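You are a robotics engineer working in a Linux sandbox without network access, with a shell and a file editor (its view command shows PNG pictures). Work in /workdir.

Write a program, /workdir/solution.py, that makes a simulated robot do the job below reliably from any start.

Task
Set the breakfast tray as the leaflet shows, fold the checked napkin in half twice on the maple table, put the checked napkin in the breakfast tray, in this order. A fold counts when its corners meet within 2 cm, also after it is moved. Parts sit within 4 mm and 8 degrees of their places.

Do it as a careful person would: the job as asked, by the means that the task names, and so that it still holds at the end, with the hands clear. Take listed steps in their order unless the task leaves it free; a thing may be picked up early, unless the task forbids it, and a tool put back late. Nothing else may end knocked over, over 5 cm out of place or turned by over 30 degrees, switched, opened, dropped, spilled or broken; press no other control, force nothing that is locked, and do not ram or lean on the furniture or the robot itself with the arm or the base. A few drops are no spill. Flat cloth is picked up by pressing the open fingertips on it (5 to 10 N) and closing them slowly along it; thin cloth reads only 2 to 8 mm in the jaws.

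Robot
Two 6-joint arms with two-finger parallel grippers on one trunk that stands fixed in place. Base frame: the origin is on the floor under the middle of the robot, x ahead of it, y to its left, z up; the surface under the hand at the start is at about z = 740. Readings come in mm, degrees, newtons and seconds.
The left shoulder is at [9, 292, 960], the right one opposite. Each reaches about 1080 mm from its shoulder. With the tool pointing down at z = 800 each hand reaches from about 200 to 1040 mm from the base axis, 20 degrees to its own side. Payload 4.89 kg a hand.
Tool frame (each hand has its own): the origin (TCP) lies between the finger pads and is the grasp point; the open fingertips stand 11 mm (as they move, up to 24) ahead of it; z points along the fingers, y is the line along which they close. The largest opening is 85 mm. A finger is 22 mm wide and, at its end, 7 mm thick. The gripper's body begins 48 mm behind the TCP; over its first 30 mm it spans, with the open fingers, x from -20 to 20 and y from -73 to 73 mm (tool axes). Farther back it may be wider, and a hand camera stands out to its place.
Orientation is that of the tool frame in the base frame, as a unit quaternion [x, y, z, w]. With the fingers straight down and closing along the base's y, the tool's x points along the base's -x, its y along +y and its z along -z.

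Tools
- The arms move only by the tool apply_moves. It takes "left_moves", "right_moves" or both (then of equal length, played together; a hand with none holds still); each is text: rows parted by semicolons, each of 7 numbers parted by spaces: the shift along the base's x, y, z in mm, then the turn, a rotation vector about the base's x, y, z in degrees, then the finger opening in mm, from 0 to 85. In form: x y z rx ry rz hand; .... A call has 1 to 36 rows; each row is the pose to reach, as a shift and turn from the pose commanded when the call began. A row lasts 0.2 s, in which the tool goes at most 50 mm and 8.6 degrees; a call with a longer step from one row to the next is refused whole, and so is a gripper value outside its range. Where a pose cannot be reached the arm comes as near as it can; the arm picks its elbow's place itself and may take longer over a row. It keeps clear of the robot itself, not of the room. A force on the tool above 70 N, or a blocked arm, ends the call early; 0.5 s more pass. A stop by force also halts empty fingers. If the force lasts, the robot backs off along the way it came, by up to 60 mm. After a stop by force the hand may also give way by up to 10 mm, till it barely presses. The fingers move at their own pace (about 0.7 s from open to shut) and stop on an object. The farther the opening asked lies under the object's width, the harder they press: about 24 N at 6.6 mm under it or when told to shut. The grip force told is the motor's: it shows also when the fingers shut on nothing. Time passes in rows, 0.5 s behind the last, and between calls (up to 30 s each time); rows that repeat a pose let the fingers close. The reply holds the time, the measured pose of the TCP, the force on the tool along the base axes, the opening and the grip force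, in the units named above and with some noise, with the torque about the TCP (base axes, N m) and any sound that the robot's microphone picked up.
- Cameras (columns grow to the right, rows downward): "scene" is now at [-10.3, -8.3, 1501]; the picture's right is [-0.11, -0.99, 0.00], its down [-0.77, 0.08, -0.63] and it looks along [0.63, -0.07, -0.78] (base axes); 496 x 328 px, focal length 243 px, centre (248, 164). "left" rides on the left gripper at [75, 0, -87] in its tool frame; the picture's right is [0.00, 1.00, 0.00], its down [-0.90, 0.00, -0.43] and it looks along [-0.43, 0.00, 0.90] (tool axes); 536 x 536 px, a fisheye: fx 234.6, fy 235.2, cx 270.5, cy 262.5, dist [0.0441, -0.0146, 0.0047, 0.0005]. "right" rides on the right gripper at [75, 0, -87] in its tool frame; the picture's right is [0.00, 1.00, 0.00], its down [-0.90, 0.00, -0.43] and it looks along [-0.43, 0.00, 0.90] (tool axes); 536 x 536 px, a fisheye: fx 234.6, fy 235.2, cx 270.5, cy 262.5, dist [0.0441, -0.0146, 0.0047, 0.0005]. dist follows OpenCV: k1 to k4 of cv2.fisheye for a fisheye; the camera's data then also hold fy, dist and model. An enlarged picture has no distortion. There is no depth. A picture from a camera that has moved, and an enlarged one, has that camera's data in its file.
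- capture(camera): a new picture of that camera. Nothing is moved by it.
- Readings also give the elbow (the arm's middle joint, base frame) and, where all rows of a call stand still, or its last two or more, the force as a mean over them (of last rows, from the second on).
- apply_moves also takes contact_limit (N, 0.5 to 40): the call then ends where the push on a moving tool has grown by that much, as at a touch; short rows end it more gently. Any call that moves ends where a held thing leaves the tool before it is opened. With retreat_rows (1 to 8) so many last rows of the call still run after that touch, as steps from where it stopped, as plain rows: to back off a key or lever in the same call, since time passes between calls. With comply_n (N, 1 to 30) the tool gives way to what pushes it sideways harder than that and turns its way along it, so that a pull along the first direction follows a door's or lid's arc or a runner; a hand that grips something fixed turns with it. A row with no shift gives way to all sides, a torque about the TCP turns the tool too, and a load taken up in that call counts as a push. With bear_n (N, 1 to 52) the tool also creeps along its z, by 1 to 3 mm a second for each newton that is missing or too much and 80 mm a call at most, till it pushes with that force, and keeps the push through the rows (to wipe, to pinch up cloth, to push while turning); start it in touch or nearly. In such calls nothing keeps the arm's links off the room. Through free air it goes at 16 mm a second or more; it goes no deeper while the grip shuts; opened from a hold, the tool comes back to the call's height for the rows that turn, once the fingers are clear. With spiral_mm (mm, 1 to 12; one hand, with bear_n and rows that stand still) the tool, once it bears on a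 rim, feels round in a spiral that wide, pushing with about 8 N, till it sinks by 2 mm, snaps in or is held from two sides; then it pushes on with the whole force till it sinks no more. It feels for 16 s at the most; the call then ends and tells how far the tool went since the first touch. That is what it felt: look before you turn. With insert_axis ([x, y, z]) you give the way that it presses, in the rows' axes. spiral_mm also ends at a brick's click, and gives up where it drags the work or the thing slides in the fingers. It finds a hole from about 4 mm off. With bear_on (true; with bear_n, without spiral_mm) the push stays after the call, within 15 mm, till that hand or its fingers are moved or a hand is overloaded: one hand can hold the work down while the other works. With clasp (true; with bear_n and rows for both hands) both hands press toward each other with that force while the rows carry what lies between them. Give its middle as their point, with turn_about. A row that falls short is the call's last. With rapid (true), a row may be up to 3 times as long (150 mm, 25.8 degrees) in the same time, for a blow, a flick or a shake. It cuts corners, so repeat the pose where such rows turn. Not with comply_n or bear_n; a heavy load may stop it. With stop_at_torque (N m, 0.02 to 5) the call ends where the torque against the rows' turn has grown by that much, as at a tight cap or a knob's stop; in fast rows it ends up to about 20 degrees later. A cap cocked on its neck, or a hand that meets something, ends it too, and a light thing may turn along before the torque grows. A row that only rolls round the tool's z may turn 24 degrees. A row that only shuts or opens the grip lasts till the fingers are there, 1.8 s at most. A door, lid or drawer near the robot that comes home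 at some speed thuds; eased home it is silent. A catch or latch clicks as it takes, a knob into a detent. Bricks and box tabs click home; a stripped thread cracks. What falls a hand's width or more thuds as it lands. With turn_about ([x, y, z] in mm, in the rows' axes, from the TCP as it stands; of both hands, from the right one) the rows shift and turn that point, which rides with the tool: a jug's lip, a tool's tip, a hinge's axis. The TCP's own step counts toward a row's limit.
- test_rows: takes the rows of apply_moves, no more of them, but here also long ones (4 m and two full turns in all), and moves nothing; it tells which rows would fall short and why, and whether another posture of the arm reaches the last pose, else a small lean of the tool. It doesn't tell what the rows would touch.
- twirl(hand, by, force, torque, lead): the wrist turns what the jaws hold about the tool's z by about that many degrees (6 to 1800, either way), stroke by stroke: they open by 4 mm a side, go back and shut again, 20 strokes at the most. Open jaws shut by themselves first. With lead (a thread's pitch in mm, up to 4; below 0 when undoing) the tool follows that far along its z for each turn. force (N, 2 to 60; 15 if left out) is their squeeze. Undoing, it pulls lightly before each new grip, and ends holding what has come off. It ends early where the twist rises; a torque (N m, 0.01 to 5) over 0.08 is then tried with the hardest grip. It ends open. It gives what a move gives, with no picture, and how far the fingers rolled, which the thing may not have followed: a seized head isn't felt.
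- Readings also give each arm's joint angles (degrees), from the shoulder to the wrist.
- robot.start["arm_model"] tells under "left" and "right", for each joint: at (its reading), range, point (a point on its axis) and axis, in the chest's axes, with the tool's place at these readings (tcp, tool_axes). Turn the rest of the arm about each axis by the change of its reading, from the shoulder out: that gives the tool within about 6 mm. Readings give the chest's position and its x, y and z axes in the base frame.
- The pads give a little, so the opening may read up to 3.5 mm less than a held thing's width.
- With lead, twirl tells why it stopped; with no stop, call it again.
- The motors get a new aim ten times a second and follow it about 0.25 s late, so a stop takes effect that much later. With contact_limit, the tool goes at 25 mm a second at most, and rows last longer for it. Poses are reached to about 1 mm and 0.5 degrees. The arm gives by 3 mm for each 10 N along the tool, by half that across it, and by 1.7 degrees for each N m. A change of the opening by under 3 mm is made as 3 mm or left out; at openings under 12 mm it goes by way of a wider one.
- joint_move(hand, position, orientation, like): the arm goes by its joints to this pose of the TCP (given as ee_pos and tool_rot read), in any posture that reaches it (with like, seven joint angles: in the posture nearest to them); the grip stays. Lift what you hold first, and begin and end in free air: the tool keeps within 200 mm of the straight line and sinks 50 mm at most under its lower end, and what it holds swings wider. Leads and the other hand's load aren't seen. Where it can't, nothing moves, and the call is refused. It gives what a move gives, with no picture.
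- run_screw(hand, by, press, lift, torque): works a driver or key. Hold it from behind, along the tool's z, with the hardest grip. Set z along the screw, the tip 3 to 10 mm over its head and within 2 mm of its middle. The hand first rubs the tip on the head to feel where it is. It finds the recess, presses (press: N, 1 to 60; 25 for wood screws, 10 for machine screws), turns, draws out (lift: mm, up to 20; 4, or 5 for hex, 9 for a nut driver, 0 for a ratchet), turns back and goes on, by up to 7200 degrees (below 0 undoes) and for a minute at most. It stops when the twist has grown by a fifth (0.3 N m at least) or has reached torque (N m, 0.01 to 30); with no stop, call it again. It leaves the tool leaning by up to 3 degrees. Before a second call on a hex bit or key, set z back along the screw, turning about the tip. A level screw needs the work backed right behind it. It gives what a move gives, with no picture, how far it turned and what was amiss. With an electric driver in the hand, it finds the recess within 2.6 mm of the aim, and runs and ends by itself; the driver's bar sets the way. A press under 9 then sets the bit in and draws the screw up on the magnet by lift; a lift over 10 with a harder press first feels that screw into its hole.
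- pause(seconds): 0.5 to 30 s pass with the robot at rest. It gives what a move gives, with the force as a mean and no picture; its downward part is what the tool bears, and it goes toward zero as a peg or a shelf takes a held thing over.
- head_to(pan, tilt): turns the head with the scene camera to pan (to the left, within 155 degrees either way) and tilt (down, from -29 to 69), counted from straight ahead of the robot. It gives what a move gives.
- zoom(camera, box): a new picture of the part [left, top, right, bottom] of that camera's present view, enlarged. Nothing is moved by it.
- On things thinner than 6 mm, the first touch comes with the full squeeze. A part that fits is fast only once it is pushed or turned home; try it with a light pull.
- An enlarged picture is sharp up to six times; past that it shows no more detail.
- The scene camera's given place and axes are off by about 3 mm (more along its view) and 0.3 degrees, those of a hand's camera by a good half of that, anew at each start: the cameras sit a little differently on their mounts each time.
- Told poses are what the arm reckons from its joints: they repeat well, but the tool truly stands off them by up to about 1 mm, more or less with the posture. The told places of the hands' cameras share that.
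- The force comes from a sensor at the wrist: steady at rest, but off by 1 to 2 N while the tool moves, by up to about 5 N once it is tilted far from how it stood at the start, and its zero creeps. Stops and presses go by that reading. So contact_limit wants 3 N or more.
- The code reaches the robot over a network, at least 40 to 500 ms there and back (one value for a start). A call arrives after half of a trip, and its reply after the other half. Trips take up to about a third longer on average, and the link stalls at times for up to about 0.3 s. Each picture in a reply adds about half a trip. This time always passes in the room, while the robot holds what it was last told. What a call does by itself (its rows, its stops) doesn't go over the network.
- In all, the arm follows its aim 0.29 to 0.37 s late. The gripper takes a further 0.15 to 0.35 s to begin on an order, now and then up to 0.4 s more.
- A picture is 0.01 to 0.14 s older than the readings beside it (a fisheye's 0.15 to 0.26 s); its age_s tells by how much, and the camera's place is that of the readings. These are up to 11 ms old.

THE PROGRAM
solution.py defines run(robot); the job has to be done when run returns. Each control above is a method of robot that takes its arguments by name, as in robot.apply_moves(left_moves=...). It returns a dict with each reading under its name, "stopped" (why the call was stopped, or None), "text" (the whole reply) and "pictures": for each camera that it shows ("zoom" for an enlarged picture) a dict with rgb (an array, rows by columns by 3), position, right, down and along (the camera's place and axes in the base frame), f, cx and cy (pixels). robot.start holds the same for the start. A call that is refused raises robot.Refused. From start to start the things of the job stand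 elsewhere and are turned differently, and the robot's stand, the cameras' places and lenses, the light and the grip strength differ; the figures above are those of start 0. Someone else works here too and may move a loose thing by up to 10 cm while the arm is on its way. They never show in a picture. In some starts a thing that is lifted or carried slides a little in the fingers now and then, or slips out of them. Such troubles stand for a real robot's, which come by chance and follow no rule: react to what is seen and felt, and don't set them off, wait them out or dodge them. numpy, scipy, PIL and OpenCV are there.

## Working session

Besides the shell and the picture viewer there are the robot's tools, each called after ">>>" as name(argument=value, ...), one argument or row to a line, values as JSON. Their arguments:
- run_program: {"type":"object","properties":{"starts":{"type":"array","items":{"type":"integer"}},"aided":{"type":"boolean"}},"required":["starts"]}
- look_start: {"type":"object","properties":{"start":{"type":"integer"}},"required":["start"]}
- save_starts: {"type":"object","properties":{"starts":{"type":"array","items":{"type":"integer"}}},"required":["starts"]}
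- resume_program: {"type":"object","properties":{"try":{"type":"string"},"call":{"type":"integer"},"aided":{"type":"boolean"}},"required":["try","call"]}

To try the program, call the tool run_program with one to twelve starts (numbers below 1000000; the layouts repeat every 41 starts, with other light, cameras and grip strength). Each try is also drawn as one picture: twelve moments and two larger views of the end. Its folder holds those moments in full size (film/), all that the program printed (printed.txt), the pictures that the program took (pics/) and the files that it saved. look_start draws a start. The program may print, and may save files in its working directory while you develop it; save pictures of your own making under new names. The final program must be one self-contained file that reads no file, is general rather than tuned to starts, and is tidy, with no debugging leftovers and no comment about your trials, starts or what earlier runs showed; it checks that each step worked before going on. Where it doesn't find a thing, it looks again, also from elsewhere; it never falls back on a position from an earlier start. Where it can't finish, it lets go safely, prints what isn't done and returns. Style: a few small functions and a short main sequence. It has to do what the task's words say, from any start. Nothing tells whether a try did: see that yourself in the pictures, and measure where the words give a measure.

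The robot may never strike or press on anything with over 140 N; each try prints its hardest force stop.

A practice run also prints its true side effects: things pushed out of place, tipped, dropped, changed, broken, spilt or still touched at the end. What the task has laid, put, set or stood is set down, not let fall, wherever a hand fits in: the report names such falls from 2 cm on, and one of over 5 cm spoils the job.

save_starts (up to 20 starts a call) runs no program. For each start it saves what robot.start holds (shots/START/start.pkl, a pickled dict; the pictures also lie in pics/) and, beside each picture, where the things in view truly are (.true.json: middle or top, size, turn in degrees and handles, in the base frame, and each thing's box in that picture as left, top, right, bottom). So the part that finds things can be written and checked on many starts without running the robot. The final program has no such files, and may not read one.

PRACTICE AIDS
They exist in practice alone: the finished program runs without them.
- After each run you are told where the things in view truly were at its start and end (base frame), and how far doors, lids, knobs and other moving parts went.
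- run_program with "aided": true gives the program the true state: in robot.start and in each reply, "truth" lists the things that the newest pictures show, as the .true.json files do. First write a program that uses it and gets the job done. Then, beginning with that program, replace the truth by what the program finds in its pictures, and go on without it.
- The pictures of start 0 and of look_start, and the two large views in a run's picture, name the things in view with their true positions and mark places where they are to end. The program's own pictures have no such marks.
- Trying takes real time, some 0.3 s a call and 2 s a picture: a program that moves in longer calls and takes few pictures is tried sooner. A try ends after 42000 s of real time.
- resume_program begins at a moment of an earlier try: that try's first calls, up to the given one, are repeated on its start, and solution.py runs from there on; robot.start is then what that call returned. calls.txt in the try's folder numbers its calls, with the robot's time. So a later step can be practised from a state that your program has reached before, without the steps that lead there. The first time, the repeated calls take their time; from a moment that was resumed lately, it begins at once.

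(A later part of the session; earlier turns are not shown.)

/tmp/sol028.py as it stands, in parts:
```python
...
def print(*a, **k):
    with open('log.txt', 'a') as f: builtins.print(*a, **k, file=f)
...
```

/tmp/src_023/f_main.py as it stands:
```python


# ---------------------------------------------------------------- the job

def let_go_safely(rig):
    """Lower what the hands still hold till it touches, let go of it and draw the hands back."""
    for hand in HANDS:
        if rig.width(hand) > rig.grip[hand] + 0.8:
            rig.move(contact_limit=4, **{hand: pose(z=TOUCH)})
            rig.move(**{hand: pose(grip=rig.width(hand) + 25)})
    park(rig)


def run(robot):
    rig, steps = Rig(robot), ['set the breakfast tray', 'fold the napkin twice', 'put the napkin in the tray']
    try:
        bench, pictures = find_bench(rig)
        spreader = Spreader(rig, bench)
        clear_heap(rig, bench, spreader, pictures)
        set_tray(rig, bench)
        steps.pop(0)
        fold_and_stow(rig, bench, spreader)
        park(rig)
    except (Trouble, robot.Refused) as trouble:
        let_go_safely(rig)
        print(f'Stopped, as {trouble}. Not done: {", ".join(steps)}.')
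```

```bash
cd /workdir; python - <<'EOF'
import glob,re
for d in sorted(glob.glob('runs/0[0-3]*')):
    try: T=open(d+'/printed.txt').read()
    except: continue
    m=[(float(a),float(b)) for a,b in re.findall(r't (\d+) real (\d+)',T)]
    no=d[5:8]; n=len(glob.glob(f'runs/{no}_*'))
    if len(m)>3 and (n<12 or no in('028','030')):
        print(d[5:],n,'from',m[0],'to',m[-1],'rate',round((m[-1][1]-m[1][1])/max(m[-1][0]-m[1][0],1),1), 'last part',round((m[-1][1]-m[-4][1])/max(m[-1][0]-m[-4][0],1),1))
EOF
ls -ld --time-style=full-iso runs/03* | awk '{print $9,$6,substr($7,1,5)}' | sed -n '1p;13p;25p;36p'
```

```text
runs/030_start19 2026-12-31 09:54
runs/031_start40 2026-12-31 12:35
runs/032_start100 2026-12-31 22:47
runs/032_start97 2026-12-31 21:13
```

```bash
cd /workdir && for d in runs/031_* runs/032_*; do echo $d $(tail -1 $d/calls.txt | cut -d' ' -f1,2) $(stat -c %y $d | cut -c12-16); done | sort -k3,3n | awk '{print}' | sort -s -k1.6,1.8; grep -o "t [0-9]* real [0-9]*" runs/030_start21/printed.txt runs/021_*/printed.txt runs/020_*/printed.txt runs/014_*/printed.txt | awk -F: '{a[$1]=a[$1]" | "$2} END{for(k in a) print k, substr(a[k],1,400)}'; for d in runs/01[3-6]_* runs/01[89]_* runs/02[01]_*; do echo $d $(tail -1 $d/calls.txt | cut -d' ' -f1,2) $(stat -c %y $d | cut -c6-16); done; ls -l --time-style=full-iso dev/e1[0-6].py dev/e[6-9].py 2>/dev/null | awk '{print $9,$6,substr($7,1,5)}'
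```

```text
runs/031_start51 343 553.0 12:59
runs/031_start40 423 579.1 12:35
runs/031_start80 388 579.6 13:00
runs/031_start48 343 585.3 13:00
runs/031_start74 403 595.5 13:08
runs/031_start77 390 623.9 13:06
runs/031_start41 381 714.5 13:11
runs/031_start79 492 716.6 12:40
runs/031_start46 597 987.2 14:27
runs/031_start61 867 1271.0 14:59
runs/031_start78 989 1590.1 16:15
runs/031_start70 1023 1916.7 16:52
runs/032_start91 471 559.8 19:03
runs/032_start112 485 728.2 20:17
runs/032_start106 612 911.4 20:29
runs/032_start111 536 928.9 20:59
runs/032_start85 638 989.5 21:06
runs/032_start97 589 993.4 21:13
runs/032_start88 646 1016.3 20:40
runs/032_start103 725 1226.4 22:11
runs/032_start109 841 1323.9 22:30
runs/032_start100 863 1431.7 22:47
runs/032_start82 985 1516.8 23:01
runs/032_start94 1018 1681.4 23:38
runs/013_start5 99 162.2 12-30 04:39
runs/014_start14 170 246.6 12-30 06:31
runs/015_start14 293 231.1 12-30 06:58
runs/016_start14 171 256.0 12-30 07:07
runs/018_start21 116 160.1 12-30 09:59
runs/019_start21 88 121.5 12-30 10:27
runs/020_start21 147 205.6 12-30 11:27
runs/021_start21 145 203.6 12-30 13:57
dev/e10.py 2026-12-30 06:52
dev/e11.py 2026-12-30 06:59
dev/e12.py 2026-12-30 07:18
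dev/e13.py 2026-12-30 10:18
dev/e14.py 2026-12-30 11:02
dev/e15.py 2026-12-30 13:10
dev/e16.py 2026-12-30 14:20
dev/e6.py 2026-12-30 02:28
dev/e7.py 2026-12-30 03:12
dev/e8.py 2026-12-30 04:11
dev/e9.py 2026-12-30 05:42
```

```bash
cd /workdir; ls; ls dev src 2>/dev/null; wc -l solution.py src/*; cmp solution.py old/solution_032.py && echo same
```

```text
__pycache__
cache
dev
old
pics
runs
shots
solution.py
src
start0
view
dev:
__pycache__
brief.py
cache_views.py
clean.py
clean.sh
clean_old.py
close.py
cloth.py
clothlog.py
dbg.py
dry.py
dry2.py
durs.py
e1.py
e10.py
e11.py
e12.py
e13.py
e14.py
e15.py
e16.py
e17.py
e18.py
e19.py
e2.py
e20.py
e21.py
e22.py
e23.py
e24.py
e3.py
e4.py
e5.py
e6.py
e7.py
e8.py
e9.py
fake.py
fake2.py
fallen_data.py
glances.py
halves.py
hooks.py
kin.py
lib.py
mk.sh
mkcache.py
mont.py
multi.py
reach.py
rebuild.py
rv.py
show.py
src_run016
src_run019
src_run020
sub.py
t_blot.py
t_blot2.py
t_choice.py
t_clear.py
t_col.py
t_col2.py
t_curl.py
t_curl2.py
t_curl3.py
t_edge.py
t_egg.py
t_egg2.py
t_egg3.py
t_egg4.py
t_egg5.py
t_egg6.py
t_eggc.py
t_f2.py
t_f3.py
t_fallen.py
t_final.py
t_flaw.py
t_fold1.py
t_fold2.py
t_free.py
t_front.py
t_gap1.py
t_half.py
t_held.py
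t_holds.py
t_holes.py
t_lane.py
t_lay.py
t_leaf.py
t_leaf2.py
t_low.py
t_mask.py
t_pairs.py
t_prof.py
t_reach2.py
t_salt.py
t_scene.py
t_scene2.py
t_seq.py
t_shear.py
t_sil.py
t_sl.py
t_stow.py
t_sv.py
t_sv2.py
t_sv3.py
t_tip.py
t_tip2.py
t_tipdata.py
t_v.py
t_y2.py
tips.py
tops.py
traylog.py
util.py
views.py

src:
a_base.py
b2_set.py
b_tray.py
c_see.py
d_act.py
e_napkin.py
f_main.py
  1837 solution.py
   268 src/a_base.py
   311 src/b2_set.py
   313 src/b_tray.py
   250 src/c_see.py
   431 src/d_act.py
   228 src/e_napkin.py
    36 src/f_main.py
  3674 total
same
```

```bash
cd /workdir; cat src/b2_set.py; cat src/e_napkin.py; cat dev/clean.sh dev/sub.py
```

```text
# ---------------------------------------------------------------- setting the tray

PATCHES = [(x, y) for x in (530, 930) for y in (-580, -180, 220)]
LOOK = 150.0                # distance from which the hand looks at a part or a hole
RIM = FLOOR + CUP.height    # height of an egg cup's rim
EASY = 750.0                # within this stretch the right hand can tilt any way
SQUEEZE = 5.5               # the fingers are told to close this much beyond a part's width


def park(rig):
    rig.travel(**{hand: [pose(z=max(HIGH, rig.position(hand)[2])), pose(PARK[hand], HIGH, 0, 0, 0)] for hand in HANDS})


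def survey(rig, pan=-10):
    """Enlarged pictures of the whole table, with the hands out of the way."""
    park(rig)
    rig.robot.head_to(pan=pan, tilt=50)
    rig.capture('scene')
    return [rig.zoom('scene', xy, 215) for xy in PATCHES]


def find_bench(rig):
    """The table's front edge and the two trays, and the pictures that show them."""
    for pan in (-10, -25, 5):
        pictures = survey(rig, pan)
        top = Top(pictures, MIDDLE, 700, TABLE + 10, 3.0)
        tray, side = see_tray(top), see_side_tray(top)
        if tray and side:
            return Bench(see_front(Top(pictures, MIDDLE, 700, TABLE, 3.0)), tray, side), pictures
    raise Trouble('the two trays are not to be seen')


def find_tray_again(rig, bench):
    for pan in (-10, -25):
        tray = see_tray(Top(survey(rig, pan), MIDDLE, 700, TABLE + 10, 3.0), bench.tray)
        if tray:
            bench.tray = tray
            return
    raise Trouble('the breakfast tray is not to be seen')


def outward(xy):
    return bearing(xy[:2] - ARM_BASE['right'])


def stretch(xy):
    """How far the right arm has to reach for a place."""
    return dist(xy[:2], ARM_BASE['right'])


def tilt_for(distance):
    """How far the right hand has to tilt outward to grip at such a stretch."""
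    return float(np.clip((distance - 875) / 4.6, 0, 33))


def inward(way, distance=120):
    """A way point drawn toward the right arm's base, clear of the leaflet and of the end of its reach."""
    return np.r_[way[:2] - distance * heading(outward(way)), way[2:]]


def within(way, reach):
    return inward(way, max(0.0, stretch(way) - reach))


def aloft(rig):
    """Way points that take the right hand straight up and then to where it is free to turn."""
    way = rig.pose('right')
    way[2] = TABLE + 160
    return [way, within(way, EASY)]


def glance(rig, point, half=70):
    rig.robot.pause(seconds=0.5)
    return rig.zoom('right', point, half, point[2])


def calibrate(rig, bench):
    """See one hole from two sides. That tells how the cameras sit on their mounts and where the tray truly is."""
    for _ in range(3):
        k = min(range(4), key=lambda k: stretch(bench.tray.hole(k)))
        hole, seen, turns = np.array([*bench.tray.hole(k), BLOCK]), [], []
        for turn in (60, -60):
            rig.travel(right=within(aim(hole, LOOK, outward(hole) + turn, 0, grip=70), 860))
            seen.append(see_hole(glance(rig, hole), k, hole[:2], 30))
            turns.append(rig.rotation('right').as_matrix()[:2, :2])
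        if all(xy is not None for xy in seen) and dist(*seen) < 11:
            rig.offset['right'][:2] = np.linalg.solve(turns[0] - turns[1], seen[1] - seen[0])
            rig.offset['scene'][:2] = seen[0] + turns[0] @ rig.offset['right'][:2] - hole[:2]
            bench.tray.centre += rig.offset['scene'][:2]
            return
        find_tray_again(rig, bench)
    raise Trouble('the holes of the breakfast tray are not to be seen')


def loose(bench, places, barren=()):
    """Those places that lie on the open table, in front of the leaflet and away from the holes and the `barren` ones."""
    shunned = [*barren, *map(bench.tray.hole, range(4))]
    return [xy for xy in places if 20 < xy[0] - bench.front[0] < 580 and -640 < xy[1] - bench.front[1]
            and xy[1] < bench.side.centre[1] + 190 and all(dist(xy[:2], other) > 35 for other in shunned)]


def find_part(rig, bench, kind, count, barren):
    """The foot of the nearest of `count` loose parts of a kind; it is sought on the side tray, then all over the table."""
    side = np.r_[bench.side.centre, FLOOR]
    for look, shunned in enumerate((barren, barren, barren, ())):
        if look == 1:
            park(rig)
        places = loose(bench, see_blots(survey(rig), kind, MIDDLE, 650) if look > 1 else
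                       see_parts(rig.zoom('scene', side, 160, FLOOR + 30), kind, side, 190, 0.8), shunned)
        if places:
            xy = min(places[:count], key=stretch)[:2]
            return np.r_[xy, bench.ground(xy)]
    raise Trouble(f'no loose {kind.name} is to be seen')


def grips(rig, kind):
    return rig.grip['right'] < kind.width - 3.5 < rig.width('right') < max(kind.width, kind.height) + 3


def pick_up(rig, kind, foot, yaw, tilt, lean=0.0, shortfall=0):
    """Grip a part, unless the fingers meet something more than `shortfall` before it; tells whether they hold it."""
    before, around = (aim(foot + kind.waist * UP, kind.ahead + back, yaw, tilt, lean) for back in (42, 0))
    rig.move(step=45, right=before)
    if not rig.move(contact_limit=6, right=around) or dist(rig.position('right'), around[:3]) < shortfall:
        rig.move(right=pose(grip=kind.width - SQUEEZE))
    return grips(rig, kind)


def backed(rig, distance):
    """The right hand's way point that far back along its fingers."""
    way = rig.pose('right')
    way[:3] -= attitude(way).apply([0, 0, distance])
    return way


def withdraw(rig, kind):
    rig.move(right=pose(grip=max(kind.width, rig.width('right')) + 10))
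    rig.move(right=backed(rig, LOOK - 15))


def carry(rig, point, yaw, tilt):
    """Lift the held part and take it to where the hand looks at a place."""
    lift, hover = np.array([0, 0, 25, 0, 0, 0, 0]), aim(point, LOOK, yaw, tilt)
    first = [rig.pose('right') + lift, backed(rig, 90) + lift] if rig.position('right')[2] < 860 else []
    rig.insist(step=45, right=[*first, inward(hover), hover])


def lower(rig, kind, foot, yaw, tilt):
    """Lower the held part to a place, feeling for the hole where it lands on the rim; tells where it got down."""
    def above(height):
        return aim(foot + (0, 0, kind.waist + height), kind.ahead, yaw, tilt)

    def offset():
        return rig.position('right') - above(0)[:3]

    rig.insist(step=45, right=[above(60), above(30)])
    rig.move(contact_limit=4, right=above(-12))
    if kind is not EGG and offset()[2] > 4:
        rig.move(contact_limit=8, right=above(-3))
    if kind is not EGG and offset()[2] > 6:
        rig.move(right=[pose(), pose()], bear_n=8, spiral_mm=4, insert_axis=[0, 0, -1])
    return foot + offset() * (1, 1, 0) if offset()[2] < (16 if kind is EGG else 9) else None


def see_seat(rig, bench, kind, k, yaw, tilt):
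    """Carry the held part over its hole; tells where its foot is to go, if the hole, or the cup in it, is seen."""
    point = np.array([*bench.tray.hole(k), RIM if kind is EGG else BLOCK])
    carry(rig, point, yaw, tilt)
    picture = glance(rig, point)
    if kind is not EGG:
        xy = see_hole(picture, k, point[:2], 18)
        return None if xy is None else np.array([*xy, FLOOR])
    for cup in see_parts(picture, CUP, np.r_[point[:2], FLOOR], 18):
        return (bench.seats[k] if dist(cup, bench.seats[k]) < 5 else cup) + (0, 0, EGG_SEAT)
    return None


def look_at_egg(rig, centre, turns):
    pictures = []
    for turn in turns:
        rig.travel(right=[pose(z=max(rig.position('right')[2], 885)), aim(centre, 85, outward(centre) + turn, 30, grip=85)])
        pictures.append(glance(rig, centre, 45))
    rig.move(right=pose(z=910))
    return see_egg(pictures, centre, RIM)


def turn_egg(rig, centre, slant):
    """Grip an egg just above its cup's rim and take back its slant, as far as the hand can swing."""
    angle, out = min(np.linalg.norm(slant) - 3, 38), outward(centre)
    yaw = out + 30 + wrap(bearing(slant) - out - 30, 180)
    swings = np.outer(np.array([0, angle]) - min(angle / 2, 5), unit(slant))
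    swings += heading(out) * max(0.0, (stretch(centre) - 912) / 4.4 - (swings @ heading(out)).min())
    before, after = swings @ np.transpose([heading(yaw), heading(yaw + 90)])
    depth = max(1.5, centre[2] - RIM - 0.8 - np.radians(np.abs(before)) @ (11, 24))

    def around(swing, height, grip=KEEP):
        return aim(centre + (0, 0, height), finger_length(EGG.width) - depth, yaw, *swing, grip)

    rig.travel(right=inward(around(before, 85, EGG.width + 9), 20))
    rig.move(step=35, right=around(before, 25))
    rig.move(contact_limit=4, right=around(before, 0))
    rig.move(right=pose(grip=EGG.width - SQUEEZE))
    if grips(rig, EGG):
        rig.move(right=[around(before, 1.5 + angle / 5), around(after, 1.5 + angle / 5)])
        rig.move(step=3, contact_limit=3, right=around(after, 0))
    rig.move(right=pose(grip=EGG.width + 9))
    rig.move(right=[backed(rig, 35), inward(backed(rig, 70), 20)])


def sits(rig, kind, foot):
    """Where a part is seen to sit, if it is at its place.

    An egg rolls against its cup's wall, and is turned till it is upright enough.
    """
    waist = foot + (0, 0, kind.waist)
    if kind is not EGG:
        return next(iter(see_shapes(glance(rig, waist), kind, foot, 6)), None)
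    for allowed in (6.5, 7, 7.2, 7.4, 7.6, 7.8, *[8] * 8):
        seen = look_at_egg(rig, waist, (-10, 70)) or look_at_egg(rig, waist, (45, -35))
        if seen is None or np.linalg.norm(seen[1]) < allowed:
            return seen and foot
        centre, slant = seen
        centre[2] = max(waist[2], centre[2] - 1.5) if np.linalg.norm(slant) > 40 else waist[2]
        turn_egg(rig, centre, slant)
    raise Trouble('an egg does not stay upright in its cup')


def put_in(rig, bench, kind, k, tilt):
    """Lower the held part into hole `k`, or into the cup there; tells where its foot is, if it went in."""
    for again in (False, True):
        if again:
            find_tray_again(rig, bench)
        row = easy_yaw('right', bench.tray.hole(k), bench.tray.yaw)
        yaw = float(np.clip(outward(bench.tray.hole(k)), row - 45, row + 45))
        seat = see_seat(rig, bench, kind, k, yaw, tilt)
        if not grips(rig, kind):
            break
        if seat is not None:
            return lower(rig, kind, seat, yaw, tilt)
    return None


def stand_up(rig, bench, kind, middle, axis):
    """Lay a fallen part between the trays with its foot ahead or, if it lies so, swing it upright; tells whether it was moved."""
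    spot, out = np.r_[bench.front + (380, -25), TABLE], outward(middle)
    yaw = out if axis[2] else bearing(-axis)
    if axis[2] or dist(middle[:2], spot[:2]) < 60 and abs(yaw) < 30:
        ways = [(middle + 8 * axis, kind.width, (yaw, 55), (outward(spot) - 170, -35))]
    else:
        free = out - 11     # the heading from which the wrist turns equally far either way
        ways = [(middle, width, (free + wrap(yaw + turn - free, 360), *slant), (turn, *slant))
                for width, turn in ((kind.width, 0), (kind.height, -90))
                for slant in [tilt_for(stretch(middle)) * heading(out - yaw - turn)]]
    for point, width, first, last in ways:
        held = replace(kind, width=width, waist=0, ahead=finger_length(width) + 10 - kind.width / 2)
        above = aim(point, 130, *first, grip=width + 22)
        rig.travel(right=[*aloft(rig), within(above, EASY), above])
        moved = pick_up(rig, held, point, *first, shortfall=6)
        if moved:
            rig.insist(right=[*aloft(rig), *(aim(spot + z * UP, held.ahead, *last) for z in (130, 55))])
            rig.move(contact_limit=3, right=aim(spot + 10 * UP, held.ahead, *last))
        withdraw(rig, held)
        if moved:
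            break
    return moved


def fetch(rig, bench, kind, k, foot, yaw, tilt):
    """Take a part to its place, or back where it was if it does not go in; tells where it is seen to sit."""
    lift = UP * tilt / 6.5 * (kind is EGG)      # keeps the low edge of tilted fingers above the ring that an egg stands in
    seat = put_in(rig, bench, kind, k, tilt) if pick_up(rig, kind, foot + lift, yaw, tilt) else None
    if seat is None and grips(rig, kind):
        carry(rig, foot + kind.waist * UP, yaw, tilt)
        lower(rig, kind, foot, yaw, tilt)
    withdraw(rig, kind)
    return None if seat is None else sits(rig, kind, seat)


def set_part(rig, bench, kind, k, count):
    """Put one of `count` loose parts of a kind in its place and see that it sits there."""
    barren = []
    for attempt, skew in enumerate((0, 0, -35, 35, 0, 0) * 3):
        barren, least = barren if attempt % 4 else [], 0.57 if kind is CUP else max(0.57 - attempt / 100, 0.45)
        guess = find_part(rig, bench, kind, count, barren)
        tilt = tilt_for(max(stretch(guess), stretch(bench.tray.hole(k)) + 10))
        yaw = outward(guess) + skew * (1 - tilt / 40)
        rig.travel(right=aim(guess + kind.waist * UP, LOOK, yaw, tilt, grip=kind.width + 24))
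        picture = glance(rig, guess + kind.waist * UP)
        feet = loose(bench, see_parts(picture, kind, guess, 36))
        if kind is EGG and not feet:
            feet = [np.r_[xy, guess[2]] for xy in loose(bench, see_blots([picture], kind, guess, 36))]
        fallen = see_fallen(picture, kind, guess, least) if kind is CUP or kind is not EGG and not feet else None
        if feet and not fallen:
            seat = fetch(rig, bench, kind, k, feet[0], yaw, tilt)
            if seat is not None:
                bench.note_seat(k, seat)
                return rig.travel(right=inward(rig.pose('right')))
        elif not (fallen and loose(bench, fallen[:1]) and stand_up(rig, bench, kind, *fallen)):
            barren.append(guess[:2])
        park(rig)
    raise Trouble(f'the {kind.name} does not come to its place')


def set_tray(rig, bench):
    """As on the leaflet: a cup in each wide hole, an egg in each cup, then the salt, and the pepper at the end."""
    calibrate(rig, bench)
    far, near = sorted((0, 1), key=lambda k: -stretch(bench.tray.hole(k)))
    for kind, k, count in ((CUP, far, 2), (CUP, near, 1), (EGG, far, 2), (EGG, near, 1), (SALT, 2, 1), (PEPPER, 3, 1)):
        set_part(rig, bench, kind, k, count)


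# ---------------------------------------------------------------- the napkin's steps

def find_napkin(rig, xy, half):
    """The whole napkin in one view; it is looked for at a place first, then all over the table."""
    for _ in range(4):
        cloth = look_down(rig, xy, half)
        if cloth and np.abs(cloth.outline - xy).max() < half - 6:
            return cloth
        cloth = cloth or see_cloth(survey(rig), MIDDLE, 700, scale=2.0)
        if cloth:
            xy, half = (cloth.outline.min(0) + cloth.outline.max(0)) / 2, 250
    raise Trouble('the napkin is not to be seen')


def take(rig, steps):
    """Pinch the napkin with both hands and lift it a little; tells whether both hold it."""
    rig.travel(**together(steps[:-1]))
    if grasp(rig, steps[-1]):
        rig.move(**raised(steps[-1], 130))
    if len(holding(rig)) < 2:
        rig.insist(**raised(steps[-1], 20))
        let_go(rig, HANDS)
    return len(holding(rig)) == 2


def swing(rig, lane, hold, turn, slack):
    """Lay the napkin out from the side that is held, folded in half if it hangs true; tells whether it was folded."""
    span = hoist(rig, lane, hold, turn)

    def stance(middle, height, turn=0.0):
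        return abreast(middle, span, height, turn)

    if len(holding(rig)) == 1:
        hand, = holding(rig)
        trail_out(rig, lane, hand, SIGN[hand] * (1 if turn == hold.turn else -1))
        return False
    if not hold.straight or turn != hold.turn or span < SIDE - 55 or max(c.flaw for c in hold.corners) > 8.5 + slack:
        draw_on(rig, lane, stance, 230)
    elif tips := lay_out(rig, lane, stance, SIDE, 210, (9 + slack, 11 + slack), 16 + 2 * slack):
        fold_over(rig, stance, [tip + 2 * corner.lack * np.array([-1, SIGN[hand]])
                                for hand, tip, corner in zip(HANDS, tips, hold.corners)], POISED)
        put_down(rig, HANDS, heading(180))
        return True
    lay_down(rig, lane, stance)
    return False


class Spreader:
    """Opens the napkin bit by bit till it can be folded, and changes its ways when they lead nowhere."""

    def __init__(self, rig, bench):
        self.rig, self.bench, self.dice, self.history = rig, bench, np.random.default_rng(0), []

    @property
    def slack(self):
        """How much less it asks of a fold by now."""
        return min(len(self.history) / 6, 6)

    def tired_of(self, step, times):
        return self.history[-times:] == [step] * times

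    def trail(self, cloth):
        chance = 40 + 70 * self.history[-4:].count('trail')
        options = [(promise + self.dice.uniform(0, chance), *rest) for promise, *rest in tips(cloth, self.bench)]
        self.history.append('trail')
        lift_by_tip(self.rig, self.bench.lane, options)

    def choose(self, cloth):
        """The most promising hold that both hands can reach, and how they get to it."""
        options = []
        if self.bench.tray.depth(cloth.centre) < 0 and cloth.openness > 0.3 and not self.tired_of('miss', 3):
            if cloth.openness > 0.45 and not self.tired_of('swing', 4):    # a swing leaves a crease at the back, not a hem
                options += [hold for hold in side_holds(cloth) if abs(hold.turn) < 105 or not self.tired_of('swing', 1)]
            options += [] if self.tired_of('lay', 4) else corner_holds(cloth)
        options = [hold for hold in options if hold.feasible(cloth, self.bench)]
        chance = 150 if self.tired_of('miss', 1) else 10
        options.sort(key=lambda hold: -hold.promise - self.dice.uniform(0, chance))
        while options:
            hold = options[0]
            if way_in := approach(self.rig, hold):
                return hold, *way_in
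            options = [other for other in options if dist(other.places, hold.places) > 40]
        return None

    def step(self, cloth):
        """Handle the napkin once; tells whether that folded it, and where it should be now."""
        rig, lane, choice = self.rig, self.bench.lane, self.choose(cloth)
        if choice is None:
            self.trail(cloth)
            return False, lane + (130, 0)
        hold, turn, steps = choice
        if not take(rig, steps):
            self.history.append('miss')
            return False, cloth.centre
        if not all(hold.corners):
            self.history.append('lay')
            return False, lay_sideways(rig, lane, hold, turn)
        self.history.append('swing')
        return swing(rig, lane, hold, turn, self.slack), lane + (130, 0)


def clear_heap(rig, bench, spreader, pictures):
    """Trail the crumpled napkin to the front of the table, where it is out of the way of the parts."""
    heap = see_cloth(pictures, MIDDLE, 700, scale=2.0)
    view = heap.centre if heap else MIDDLE, 150
    for _ in range(5):
        cloth = find_napkin(rig, *view)
        if cloth.centre[0] < bench.front[0] + 200:
            bench.front[0] = see_edge(cloth, bench.front[0])
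            return
        spreader.trail(cloth)
        view = bench.lane + (130, 0), 250
    raise Trouble('the napkin cannot be drawn out')


def draw_aside(rig, edge, corners):
    """Slide the once folded napkin along the front edge to where the left hand can take its right end."""
    centre = np.mean([corner.tip for corner in corners], 0)
    shift = np.array([min(0.0, edge + 125 - centre[0]), ASIDE + SIDE / 2 - centre[1]])
    along = max((corner.first for corner in corners), key=lambda way: way[1])
    if shift[1] < 30:
        return corners
    slide(rig, centre + 90 * along, bearing(along) - 90, centre + shift + (0, 90), 0)
    return neat(look_down(rig, centre + shift, 190), SIDE, HALF, 15)


def take_end(rig, tip, far, edge, attempt):
    """Take the end of the once folded napkin: the open corners by their faces, the crease in a pinch.

    Tells the places of the two grips, if both hold.
    """
    rig.travel(right=pose((edge + 200, -200), TOUCH + HANG, 90))
    near = take_corner(rig, 'left', tip, edge, PAIR if attempt < 2 else SINGLE)
    if near is None:
        return None
    inward = unit(far - tip)
    crease, yaw = far - SPINE * inward + REACH * perp(inward), bearing(inward) + 180
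    ways = {'right': fingers_at(crease, 0, yaw)}
    rig.travel(right=[fingers_at(crease + (60, 0), 220, yaw), raised(ways, 110, GAPE)['right']])
    if grasp(rig, ways, (7, 10, 10)):
        return near, crease
    slip_out(rig, 'left', -heading(SCOOP))
    return None


def fold_again(rig, bench, corners, attempt):
    """Make the second fold, in the gap between the trays; tells whether it was made, and where the napkin should be."""
    corners = draw_aside(rig, bench.front[0], corners)
    jutting = corners and push_to_edge(rig, 'left', bench.front[0], corners, JUT)
    grips = jutting and take_end(rig, *jutting, attempt)
    if not grips:
        return False, np.array([bench.front[0] + 90, ASIDE + SIDE / 2])
    tip, far, edge = jutting
    inward, width = unit(far - tip), dist(far, tip)
    margin, reach = (grips[0] - tip) @ inward, (grips[0] - tip) @ perp(inward)

    def stance(middle, height, turn=0.0):
        side, aloft = heading(turn + 90), np.clip((height - 25) / 75, 0, 1)
        left = middle + (width / 2 - margin) * side + (reach + 4 - REACH + 14 * aloft) * heading(turn)
        return {'left': fingers_at(left, height + 1 + (42 - reach) * aloft, turn - 90, 25, 45 * (1 - aloft)),
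                'right': fingers_at(middle - (width / 2 - SPINE) * side, height, turn + 90,
                                    12 * abs(np.sin(np.radians(turn))))}

    lane, depth = np.array([edge, bench.front[1] - 25]), max(225, LEANING + 160 - edge)
    start, end, turn = np.mean(grips, 0) + (50, 20), lane + (80, 0), bearing(inward) + 90
    rig.insist(step=30, **together([stance(start + k * (end - start), 130 + k * (HANG - 130), turn * (1 - k))
                                    for k in np.linspace(0, 1, 5)]))
    corner, crease = (lay_out(rig, lane, stance, width, depth, (16, 19, 22))
                      or [lane + (depth - 178, y) for y in (width / 2, -width / 2)])
    across = unit(corner - crease)
    goal = corner + (6, 0) - 3 * across
    fold_over(rig, stance, [goal, goal - width * across], 10)
    unpinch(rig, ['right'])
    slip_out(rig, 'left', -heading(rig.pose('left')[3] + 90))
    return True, lane + (depth - 105, 0)


def stow(rig, bench, corners, attempt):
    """Carry the twice folded napkin to the tray by its open corner; tells where the napkin should be now."""
    centre = np.mean([corner.tip for corner in corners], 0)
    if bench.tray.depth(centre) > 0:
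        slide(rig, centre, outward(centre), bench.tray.middle, outward(centre))
        return bench.tray.middle
    jutting = push_to_edge(rig, 'right', bench.front[0], corners, JUT + 3 + 5 * min(attempt, 2))
    spot = take_corner(rig, 'right', jutting[0], jutting[2], STACK if attempt < 3 else SINGLE) if jutting else None
    if spot is None:
        return np.array([bench.front[0] + 70, -ASIDE - SIDE / 4])
    ahead = heading(-SCOOP)
    rig.insist(step=25, right=[under('right', spot + 25 * ahead, 70, 35, 0),
                               fingers_at(spot + 110 * ahead, 200, 90 - SCOOP), pose(z=TOUCH + HANG)])
    lay_in_tray(rig, bench.tray)
    return bench.tray.middle


def in_tray(rig, bench, corners):
    find_tray_again(rig, bench)
    return min(bench.tray.depth(corner.tip) for corner in corners) > 0


def stagger(cloth, corners):
    """About how far apart the corners of the twice folded napkin lie: shifted layers lengthen and notch its outline."""
    longest = max(dist(corners[k].tip, corners[k + 1].tip) for k in range(2))
    return longest - HALF + max(cloth.gap(corner.tip) for corner in corners)


def fold_and_stow(rig, bench, spreader, progress):
    """Go on from whatever state the napkin is seen in, till it lies in the tray, folded twice."""
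    place, attempt = bench.lane + (130, 0), 0
    for _ in range(50):
        folds = progress.folds
        cloth = find_napkin(rig, place, (250, 210, 150)[folds])
        least = HALF - 7 - spreader.slack / 2 if (folds, attempt) == (1, 0) else 0    # narrower means a hem is tucked in
        corners = folds and attempt < 6 and neat(cloth, SIDE / folds + folds, HALF, 13, least)
        stowed = folds == 2 and corners and in_tray(rig, bench, corners)
        if stowed and stagger(cloth, corners) < 20 + spreader.slack:
            return
        if stowed or not corners:
            progress.folds = 0
            progress.folds, place = spreader.step(cloth)
        elif folds == 1:
            folded, place = fold_again(rig, bench, corners, attempt)
            progress.folds += folded
        else:
            place = stow(rig, bench, corners, attempt)
        attempt = attempt + 1 if corners and progress.folds == folds else 0
    raise Trouble('the napkin does not yield to the hands')
#!/bin/sh
cd /workdir; cat src/a_base.py src/b_tray.py src/b2_set.py src/c_see.py src/d_act.py src/e_napkin.py src/f_main.py > dev/clean.py; python -m py_compile dev/clean.py
def sub(p,*pairs):
    s=open(p).read()
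    for a,b in pairs:
        assert s.count(a)==1,(p,a,s.count(a)); s=s.replace(a,b)
    open(p,'w').write(s)
```

```bash
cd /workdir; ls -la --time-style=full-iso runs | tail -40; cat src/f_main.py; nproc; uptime
```

```text
drwxr-xr-x   4 agent agent 4096 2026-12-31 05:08:28.039835991 +0000 028_start6
drwxr-xr-x   4 agent agent 4096 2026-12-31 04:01:10.136017329 +0000 028_start8
drwxr-xr-x   4 agent agent 4096 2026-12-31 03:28:14.544106050 +0000 028_start9
drwxr-xr-x   4 agent agent 4096 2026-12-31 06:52:32.143555575 +0000 029_start0
drwxr-xr-x   4 agent agent 4096 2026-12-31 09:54:25.751065457 +0000 030_start19
drwxr-xr-x   4 agent agent 4096 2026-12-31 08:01:35.623369496 +0000 030_start21
drwxr-xr-x   4 agent agent 4096 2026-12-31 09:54:22.671065596 +0000 030_start23
drwxr-xr-x   4 agent agent 4096 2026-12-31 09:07:07.515192919 +0000 030_start24
drwxr-xr-x   4 agent agent 4096 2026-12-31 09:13:29.091175783 +0000 030_start26
drwxr-xr-x   4 agent agent 4096 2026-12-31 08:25:10.391305961 +0000 030_start27
drwxr-xr-x   4 agent agent 4096 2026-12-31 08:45:29.751251201 +0000 030_start28
drwxr-xr-x   4 agent agent 4096 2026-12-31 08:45:11.595252016 +0000 030_start30
drwxr-xr-x   4 agent agent 4096 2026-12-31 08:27:37.283299364 +0000 030_start31
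drwxr-xr-x   4 agent agent 4096 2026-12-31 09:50:44.719075384 +0000 030_start32
drwxr-xr-x   4 agent agent 4096 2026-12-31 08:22:50.391312248 +0000 030_start34
drwxr-xr-x   4 agent agent 4096 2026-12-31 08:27:20.795300104 +0000 030_start35
drwxr-xr-x   4 agent agent 4096 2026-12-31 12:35:12.650016762 +0000 031_start40
drwxr-xr-x   4 agent agent 4096 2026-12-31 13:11:10.481919856 +0000 031_start41
drwxr-xr-x   4 agent agent 4096 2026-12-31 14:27:54.933713075 +0000 031_start46
drwxr-xr-x   4 agent agent 4096 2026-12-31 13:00:56.729947419 +0000 031_start48
drwxr-xr-x   4 agent agent 4096 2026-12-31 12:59:43.693950699 +0000 031_start51
drwxr-xr-x   4 agent agent 4096 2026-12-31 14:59:52.433626963 +0000 031_start61
drwxr-xr-x   4 agent agent 4096 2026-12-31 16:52:48.889322640 +0000 031_start70
drwxr-xr-x   4 agent agent 4096 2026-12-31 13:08:38.613926676 +0000 031_start74
drwxr-xr-x   4 agent agent 4096 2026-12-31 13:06:03.669933635 +0000 031_start77
drwxr-xr-x   4 agent agent 4096 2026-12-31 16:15:28.121423270 +0000 031_start78
drwxr-xr-x   4 agent agent 4096 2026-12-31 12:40:28.554002575 +0000 031_start79
drwxr-xr-x   4 agent agent 4096 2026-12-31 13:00:38.625948232 +0000 031_start80
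drwxr-xr-x   4 agent agent 4096 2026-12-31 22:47:39.036366523 +0000 032_start100
drwxr-xr-x   4 agent agent 4096 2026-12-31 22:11:59.356462613 +0000 032_start103
drwxr-xr-x   4 agent agent 4096 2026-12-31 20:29:23.180739080 +0000 032_start106
drwxr-xr-x   4 agent agent 4096 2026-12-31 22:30:03.924413907 +0000 032_start109
drwxr-xr-x   4 agent agent 4096 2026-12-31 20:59:43.080657351 +0000 032_start111
drwxr-xr-x   4 agent agent 4096 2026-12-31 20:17:07.856772103 +0000 032_start112
drwxr-xr-x   4 agent agent 4096 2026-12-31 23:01:46.540328462 +0000 032_start82
drwxr-xr-x   4 agent agent 4096 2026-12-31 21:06:46.976638314 +0000 032_start85
drwxr-xr-x   4 agent agent 4096 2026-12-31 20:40:14.260709841 +0000 032_start88
drwxr-xr-x   4 agent agent 4096 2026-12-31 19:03:35.556970254 +0000 032_start91
drwxr-xr-x   4 agent agent 4096 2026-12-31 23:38:01.924230768 +0000 032_start94
drwxr-xr-x   4 agent agent 4096 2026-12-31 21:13:24.740620451 +0000 032_start97


# ---------------------------------------------------------------- the job

@dataclass
class Progress:
    tray_set: bool = False
    folds: int = 0

    def steps_left(self):
        steps = 'set the breakfast tray', 'fold the napkin twice', 'put the napkin in the tray'
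        return steps[self.tray_set + (self.folds == 2):]


def let_go_safely(rig):
    """Lower what the hands still hold till it touches, let go of it and draw the hands back."""
    for hand in HANDS:
        if rig.width(hand) > rig.grip[hand] + 0.8:
            rig.move(contact_limit=4, **{hand: pose(z=TOUCH)})
            rig.move(**{hand: pose(grip=rig.width(hand) + 25)})
    park(rig)


def run(robot):
    rig, progress = Rig(robot), Progress()
    try:
        bench, pictures = find_bench(rig)
        spreader = Spreader(rig, bench)
        clear_heap(rig, bench, spreader, pictures)
        set_tray(rig, bench)
        progress.tray_set = True
        fold_and_stow(rig, bench, spreader, progress)
        park(rig)
    except (Trouble, robot.Refused, ValueError) as trouble:
        let_go_safely(rig)
        print(f'Stopped, as {trouble}. Not done: {", ".join(progress.steps_left())}.')
2
 00:42:57 up 2 days,  2:20,  0 users,  load average: 0.68, 0.44, 0.18
```

```bash
cd /workdir; cat src/a_base.py
```

```text
"""Set the breakfast tray, fold the checked napkin twice and lay it in the tray."""
from dataclasses import dataclass, field, replace
from itertools import permutations, product

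import cv2
import numpy as np
from scipy import ndimage, signal
from scipy.optimize import least_squares
from scipy.spatial.transform import Rotation

HANDS = ('left', 'right')
SIGN = {'left': 1, 'right': -1}
KEEP = np.nan
TABLE = 740.0           # height of the table top
TOUCH = TABLE + 24.5    # height of the TCP when nearly shut fingertips rest on the table
ARM_BASE = {'left': np.array([60.0, 420.0]), 'right': np.array([60.0, -420.0])}
PARK = {'left': (400, 480), 'right': (400, -600)}
HIGH = 1065.0           # height of a parked hand


class Trouble(Exception):
    """A step cannot be finished."""


# ---------------------------------------------------------------- plane geometry

def unit(v):
    return np.asarray(v, float) / np.linalg.norm(v)


def perp(v):
    return np.array([-v[1], v[0]])


def heading(degrees):
    return np.array([np.cos(np.radians(degrees)), np.sin(np.radians(degrees))])


def bearing(v):
    return float(np.degrees(np.arctan2(v[1], v[0])))


def wrap(value, period):
    return (value + period / 2) % period - period / 2


def dist(a, b):
    return float(np.linalg.norm(np.subtract(a, b)))


# ---------------------------------------------------------------- arms and cameras

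def pose(xy=(KEEP, KEEP), z=KEEP, yaw=KEEP, tilt=KEEP, lean=KEEP, grip=KEEP):
    """A hand's way point; what is left out stays as it is.

    The fingers point down and close across the heading `yaw`. `tilt` swings them toward that
    heading, `lean` swings them to its left. The camera sits on the side opposite the heading.
    """
    return np.array([xy[0], xy[1], z, yaw, tilt, lean, grip], float)


def attitude(p):
    return Rotation.from_euler('ZXY', [p[3], p[5], 180 - p[4]], degrees=True)


def aim(point, back, yaw, tilt, lean=0.0, grip=KEEP):
    """The way point from which the fingers point at a place, `back` mm away."""
    way = pose(point[:2], point[2], yaw, tilt, lean, grip)
    way[:3] -= attitude(way).apply([0, 0, back])
    return way


def finger_length(opening):
    """How far the fingertips stand ahead of the TCP."""
    return float(np.interp(opening, (0, 41, 60, 72, 85), (TOUCH - TABLE, 23.5, 20.5, 16.7, 11)))


def easy_yaw(hand, xy, yaw):
    """Of the two headings that close the fingers along the same line, the one that suits the arm."""
    outward = bearing(xy - ARM_BASE[hand])
    return outward + wrap(yaw - outward, 180)


def project(picture, points):
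    d = np.asarray(points, float) - picture['position']
    x, y, z = d @ picture['right'], d @ picture['down'], d @ picture['along']
    if picture.get('model') == 'fisheye':
        radius = np.hypot(x, y) + 1e-9
        angle = np.arctan2(radius, z)
        scale = angle * np.polyval([*picture['dist'][::-1], 1], angle ** 2) / radius
    else:
        scale = 1 / np.maximum(z, 1e-3)
    return np.stack([picture['cx'] + picture['f'] * x * scale,
                     picture['cy'] + picture.get('fy', picture['f']) * y * scale], -1)


class Rig:
    """The robot, driven by absolute way points."""

    def __init__(self, robot):
        self.robot, self.reply = robot, robot.start
        self.yaw = {hand: 0.0 for hand in HANDS}
        self.grip = {hand: min(85.0, self.width(hand)) for hand in HANDS}
        self.cameras = dict(robot.start['pictures'])
        self.mounted = {hand: (self.position(hand), self.rotation(hand)) for hand in HANDS}
        self.offset = {camera: np.zeros(3) for camera in (*HANDS, 'scene')}

    def position(self, hand):
        return np.array(self.reply[hand + '_ee_pos'], float)

    def rotation(self, hand):
        return Rotation.from_quat(self.reply[hand + '_tool_rot'])

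    def width(self, hand):
        return self.reply[hand + '_gripper_width']

    def pose(self, hand):
        upright = self.rotation(hand) * Rotation.from_euler('Y', -180, degrees=True)
        yaw, lean, tilt = upright.as_euler('ZXY', degrees=True)
        yaw = self.yaw[hand] + wrap(yaw - self.yaw[hand], 360)
        return np.array([*self.position(hand), yaw, -tilt, lean, self.grip[hand]])

    def move(self, step=40, left=None, right=None, **options):
        """Take one hand or both through way points; tells why the move stopped early, if it did."""
        ways = {hand: np.atleast_2d(way) for hand, way in zip(HANDS, (left, right)) if way is not None}
        rapid = options.get('rapid')
        paths = {hand: [self.pose(hand)] for hand in ways}
        for k in range(max(map(len, ways.values()))):
            legs = {hand: np.nan_to_num((way[k] if k < len(way) else pose()) - paths[hand][-1])
                    for hand, way in ways.items()}
            count = max(max(np.linalg.norm(leg[:3]) / step, np.abs(leg[3:6]).sum() / (20 if rapid else 8))
                        for leg in legs.values())
            count = max(1, int(np.ceil(count)))
            for hand, leg in legs.items():
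                start = paths[hand][-1]
                paths[hand] += [start + leg * (i + 1) / count for i in range(count)]
                if rapid:
                    paths[hand].append(start + leg)
        for first in range(1, len(next(iter(paths.values()))), 36):
            stopped = self.send({hand: path[first:first + 36] for hand, path in paths.items()}, options)
            if stopped:
                return stopped
        return None

    def travel(self, **ways):
        """A quick move through free air."""
        return self.move(step=100, rapid=True, **ways)

    def insist(self, step=40, **ways):
        """A move that goes on to its last way point when it is cut short, as by a slip."""
        if self.move(step, **ways):
            self.move(step, **{hand: np.atleast_2d(way)[-1] for hand, way in ways.items()})

    def rows(self, paths):
        rows = {}
        for hand, path in paths.items():
            origin, back, turn, table = self.position(hand), self.rotation(hand).inv(), np.zeros(3), []
            for way in path:
                short = (attitude(way) * back).as_rotvec(degrees=True)
                turn = min(short, short * (1 - 360 / max(np.linalg.norm(short), 1)), key=lambda v: dist(v, turn))
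                table.append((*(way[:3] - origin), *turn, np.clip(np.nan_to_num(way[6], nan=self.grip[hand]), 0, 85)))
            rows[hand + '_moves'] = '; '.join(' '.join(f'{v:.2f}' for v in row) for row in table)
        return rows

    def reaches(self, **paths):
        return 'fall short' not in self.robot.test_rows(**self.rows(paths))['text']

    def send(self, paths, options):
        self.reply = self.robot.apply_moves(**self.rows(paths), **options)
        for hand, path in paths.items():
            self.yaw[hand], self.grip[hand] = path[-1][3], path[-1][6]
        return self.reply['stopped']

    def capture(self, camera):
        self.cameras[camera] = self.robot.capture(camera=camera)['pictures'][camera]
        if camera in HANDS:
            self.mounted[camera] = self.position(camera), self.rotation(camera)
        return self.cameras[camera]

    def camera(self, name):
        """A camera's data at its present place."""
        data = dict(self.cameras[name])
        if name in HANDS:
            origin, rotation = self.mounted[name]
            turn = self.rotation(name) * rotation.inv()
            data.update({axis: turn.apply(np.array(data[axis])) for axis in ('right', 'down', 'along')})
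            data['position'] = self.position(name) + turn.apply(data['position'] - origin)
        return data

    def zoom(self, camera, xy, half, z=TABLE):
        """An enlarged picture of a level square."""
        data = self.camera(camera)
        seen = project(data, [(xy[0] + a, xy[1] + b, z) for a in (-half, half) for b in (-half, half)])
        size = np.array(data['rgb'].shape[1::-1])
        low = np.clip(seen.min(0), 0, size - 24)
        high = np.clip(seen.max(0), low + 24, size)
        picture = dict(self.robot.zoom(camera=camera, box=[int(v) for v in (*low, *high)])['pictures']['zoom'])
        offset = self.offset[camera]
        picture['position'] = picture['position'] + (self.rotation(camera).apply(offset) if camera in HANDS else offset)
        return picture

    def tiles(self, camera, xy, half, z=TABLE):
        """The same in four quarters, for more detail."""
        steps = (-half / 2, half / 2)
        return [self.zoom(camera, (xy[0] + a, xy[1] + b), half / 2 + 12, z) for a in steps for b in steps]


# ---------------------------------------------------------------- top views

def blur(image, sigma):
    return cv2.GaussianBlur(np.asarray(image, np.float32), (0, 0), sigma)


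def morph(mask, operation, radius):
    disc = cv2.getStructuringElement(cv2.MORPH_ELLIPSE, (2 * int(radius) + 1,) * 2)
    return cv2.morphologyEx(mask.astype(np.uint8), operation, disc) > 0


def away(mask):
    return cv2.distanceTransform((~mask).astype(np.uint8), cv2.DIST_L2, 5)


def largest(mask, weight=None):
    labels, count = ndimage.label(mask)
    if not count:
        return mask
    return labels == 1 + np.argmax(ndimage.sum(mask if weight is None else weight, labels, range(1, count + 1)))


class Top:
    """Pictures laid on a level plane; rows run along x, columns along y.

    `light`, `red` and `yellow` are logarithms of the brightness and of two colour ratios, less
    their values on the bare table, so they depend neither on exposure nor on colour cast.
    `glare` is how much of `light` makes up for the camera's saturation.
    """

    def __init__(self, pictures, centre, half, z=TABLE + 2, scale=1.0):
        self.z, self.scale, self.origin = z, scale, np.asarray(centre[:2], float) - half
        self.eye = np.asarray(pictures[0]['position'])
        steps = np.arange(int(2 * half / scale)) * scale
        grid = np.broadcast_arrays(self.origin[0] + steps[:, None], self.origin[1] + steps[None, :], float(z))
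        total = weight = 0
        for picture in pictures:
            u, v = np.moveaxis(project(picture, np.stack(grid, -1)) - 0.5, -1, 0).astype(np.float32)
            rows, columns = picture['rgb'].shape[:2]
            share = np.clip(np.minimum(np.minimum(u, columns - 1 - u), np.minimum(v, rows - 1 - v)), 0, 40)
            total = total + share[..., None] * cv2.remap(np.ascontiguousarray(picture['rgb']), u, v, cv2.INTER_LINEAR)
            weight = weight + share
        self.seen = weight > 0
        self.rgb = total / np.maximum(weight, 1e-6)[..., None]
        level = np.clip(blur(self.rgb, 1) / 255, 0.02, 0.985)
        lost = -0.18 * np.log(1 - level ** 4)
        r, g, b = np.moveaxis(np.log(level) + lost, -1, 0)
        self.glare = lost[..., 0]
        rough = blur(np.abs(blur(g - b, 2) - blur(g - b, 8)), 6)
        plain = self.seen & (rough < 0.035) & (g - b > 0.15)
        plain = plain if plain.any() else np.ones_like(plain)
        bare = plain & (r > np.percentile(r[plain], 80) - 0.25)
        self.light, self.red, self.yellow = (c - np.median(c[bare]) for c in (r, r - g, g - b))

    def world(self, cells):
        return self.origin + np.asarray(cells, float) * self.scale

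    def at(self, image, xy):
        cells = (np.asarray(xy) - self.origin) / self.scale
        flat = cells.reshape(-1, 2).T
        return ndimage.map_coordinates(np.asarray(image, np.float32), flat, order=1).reshape(cells.shape[:-1])
```

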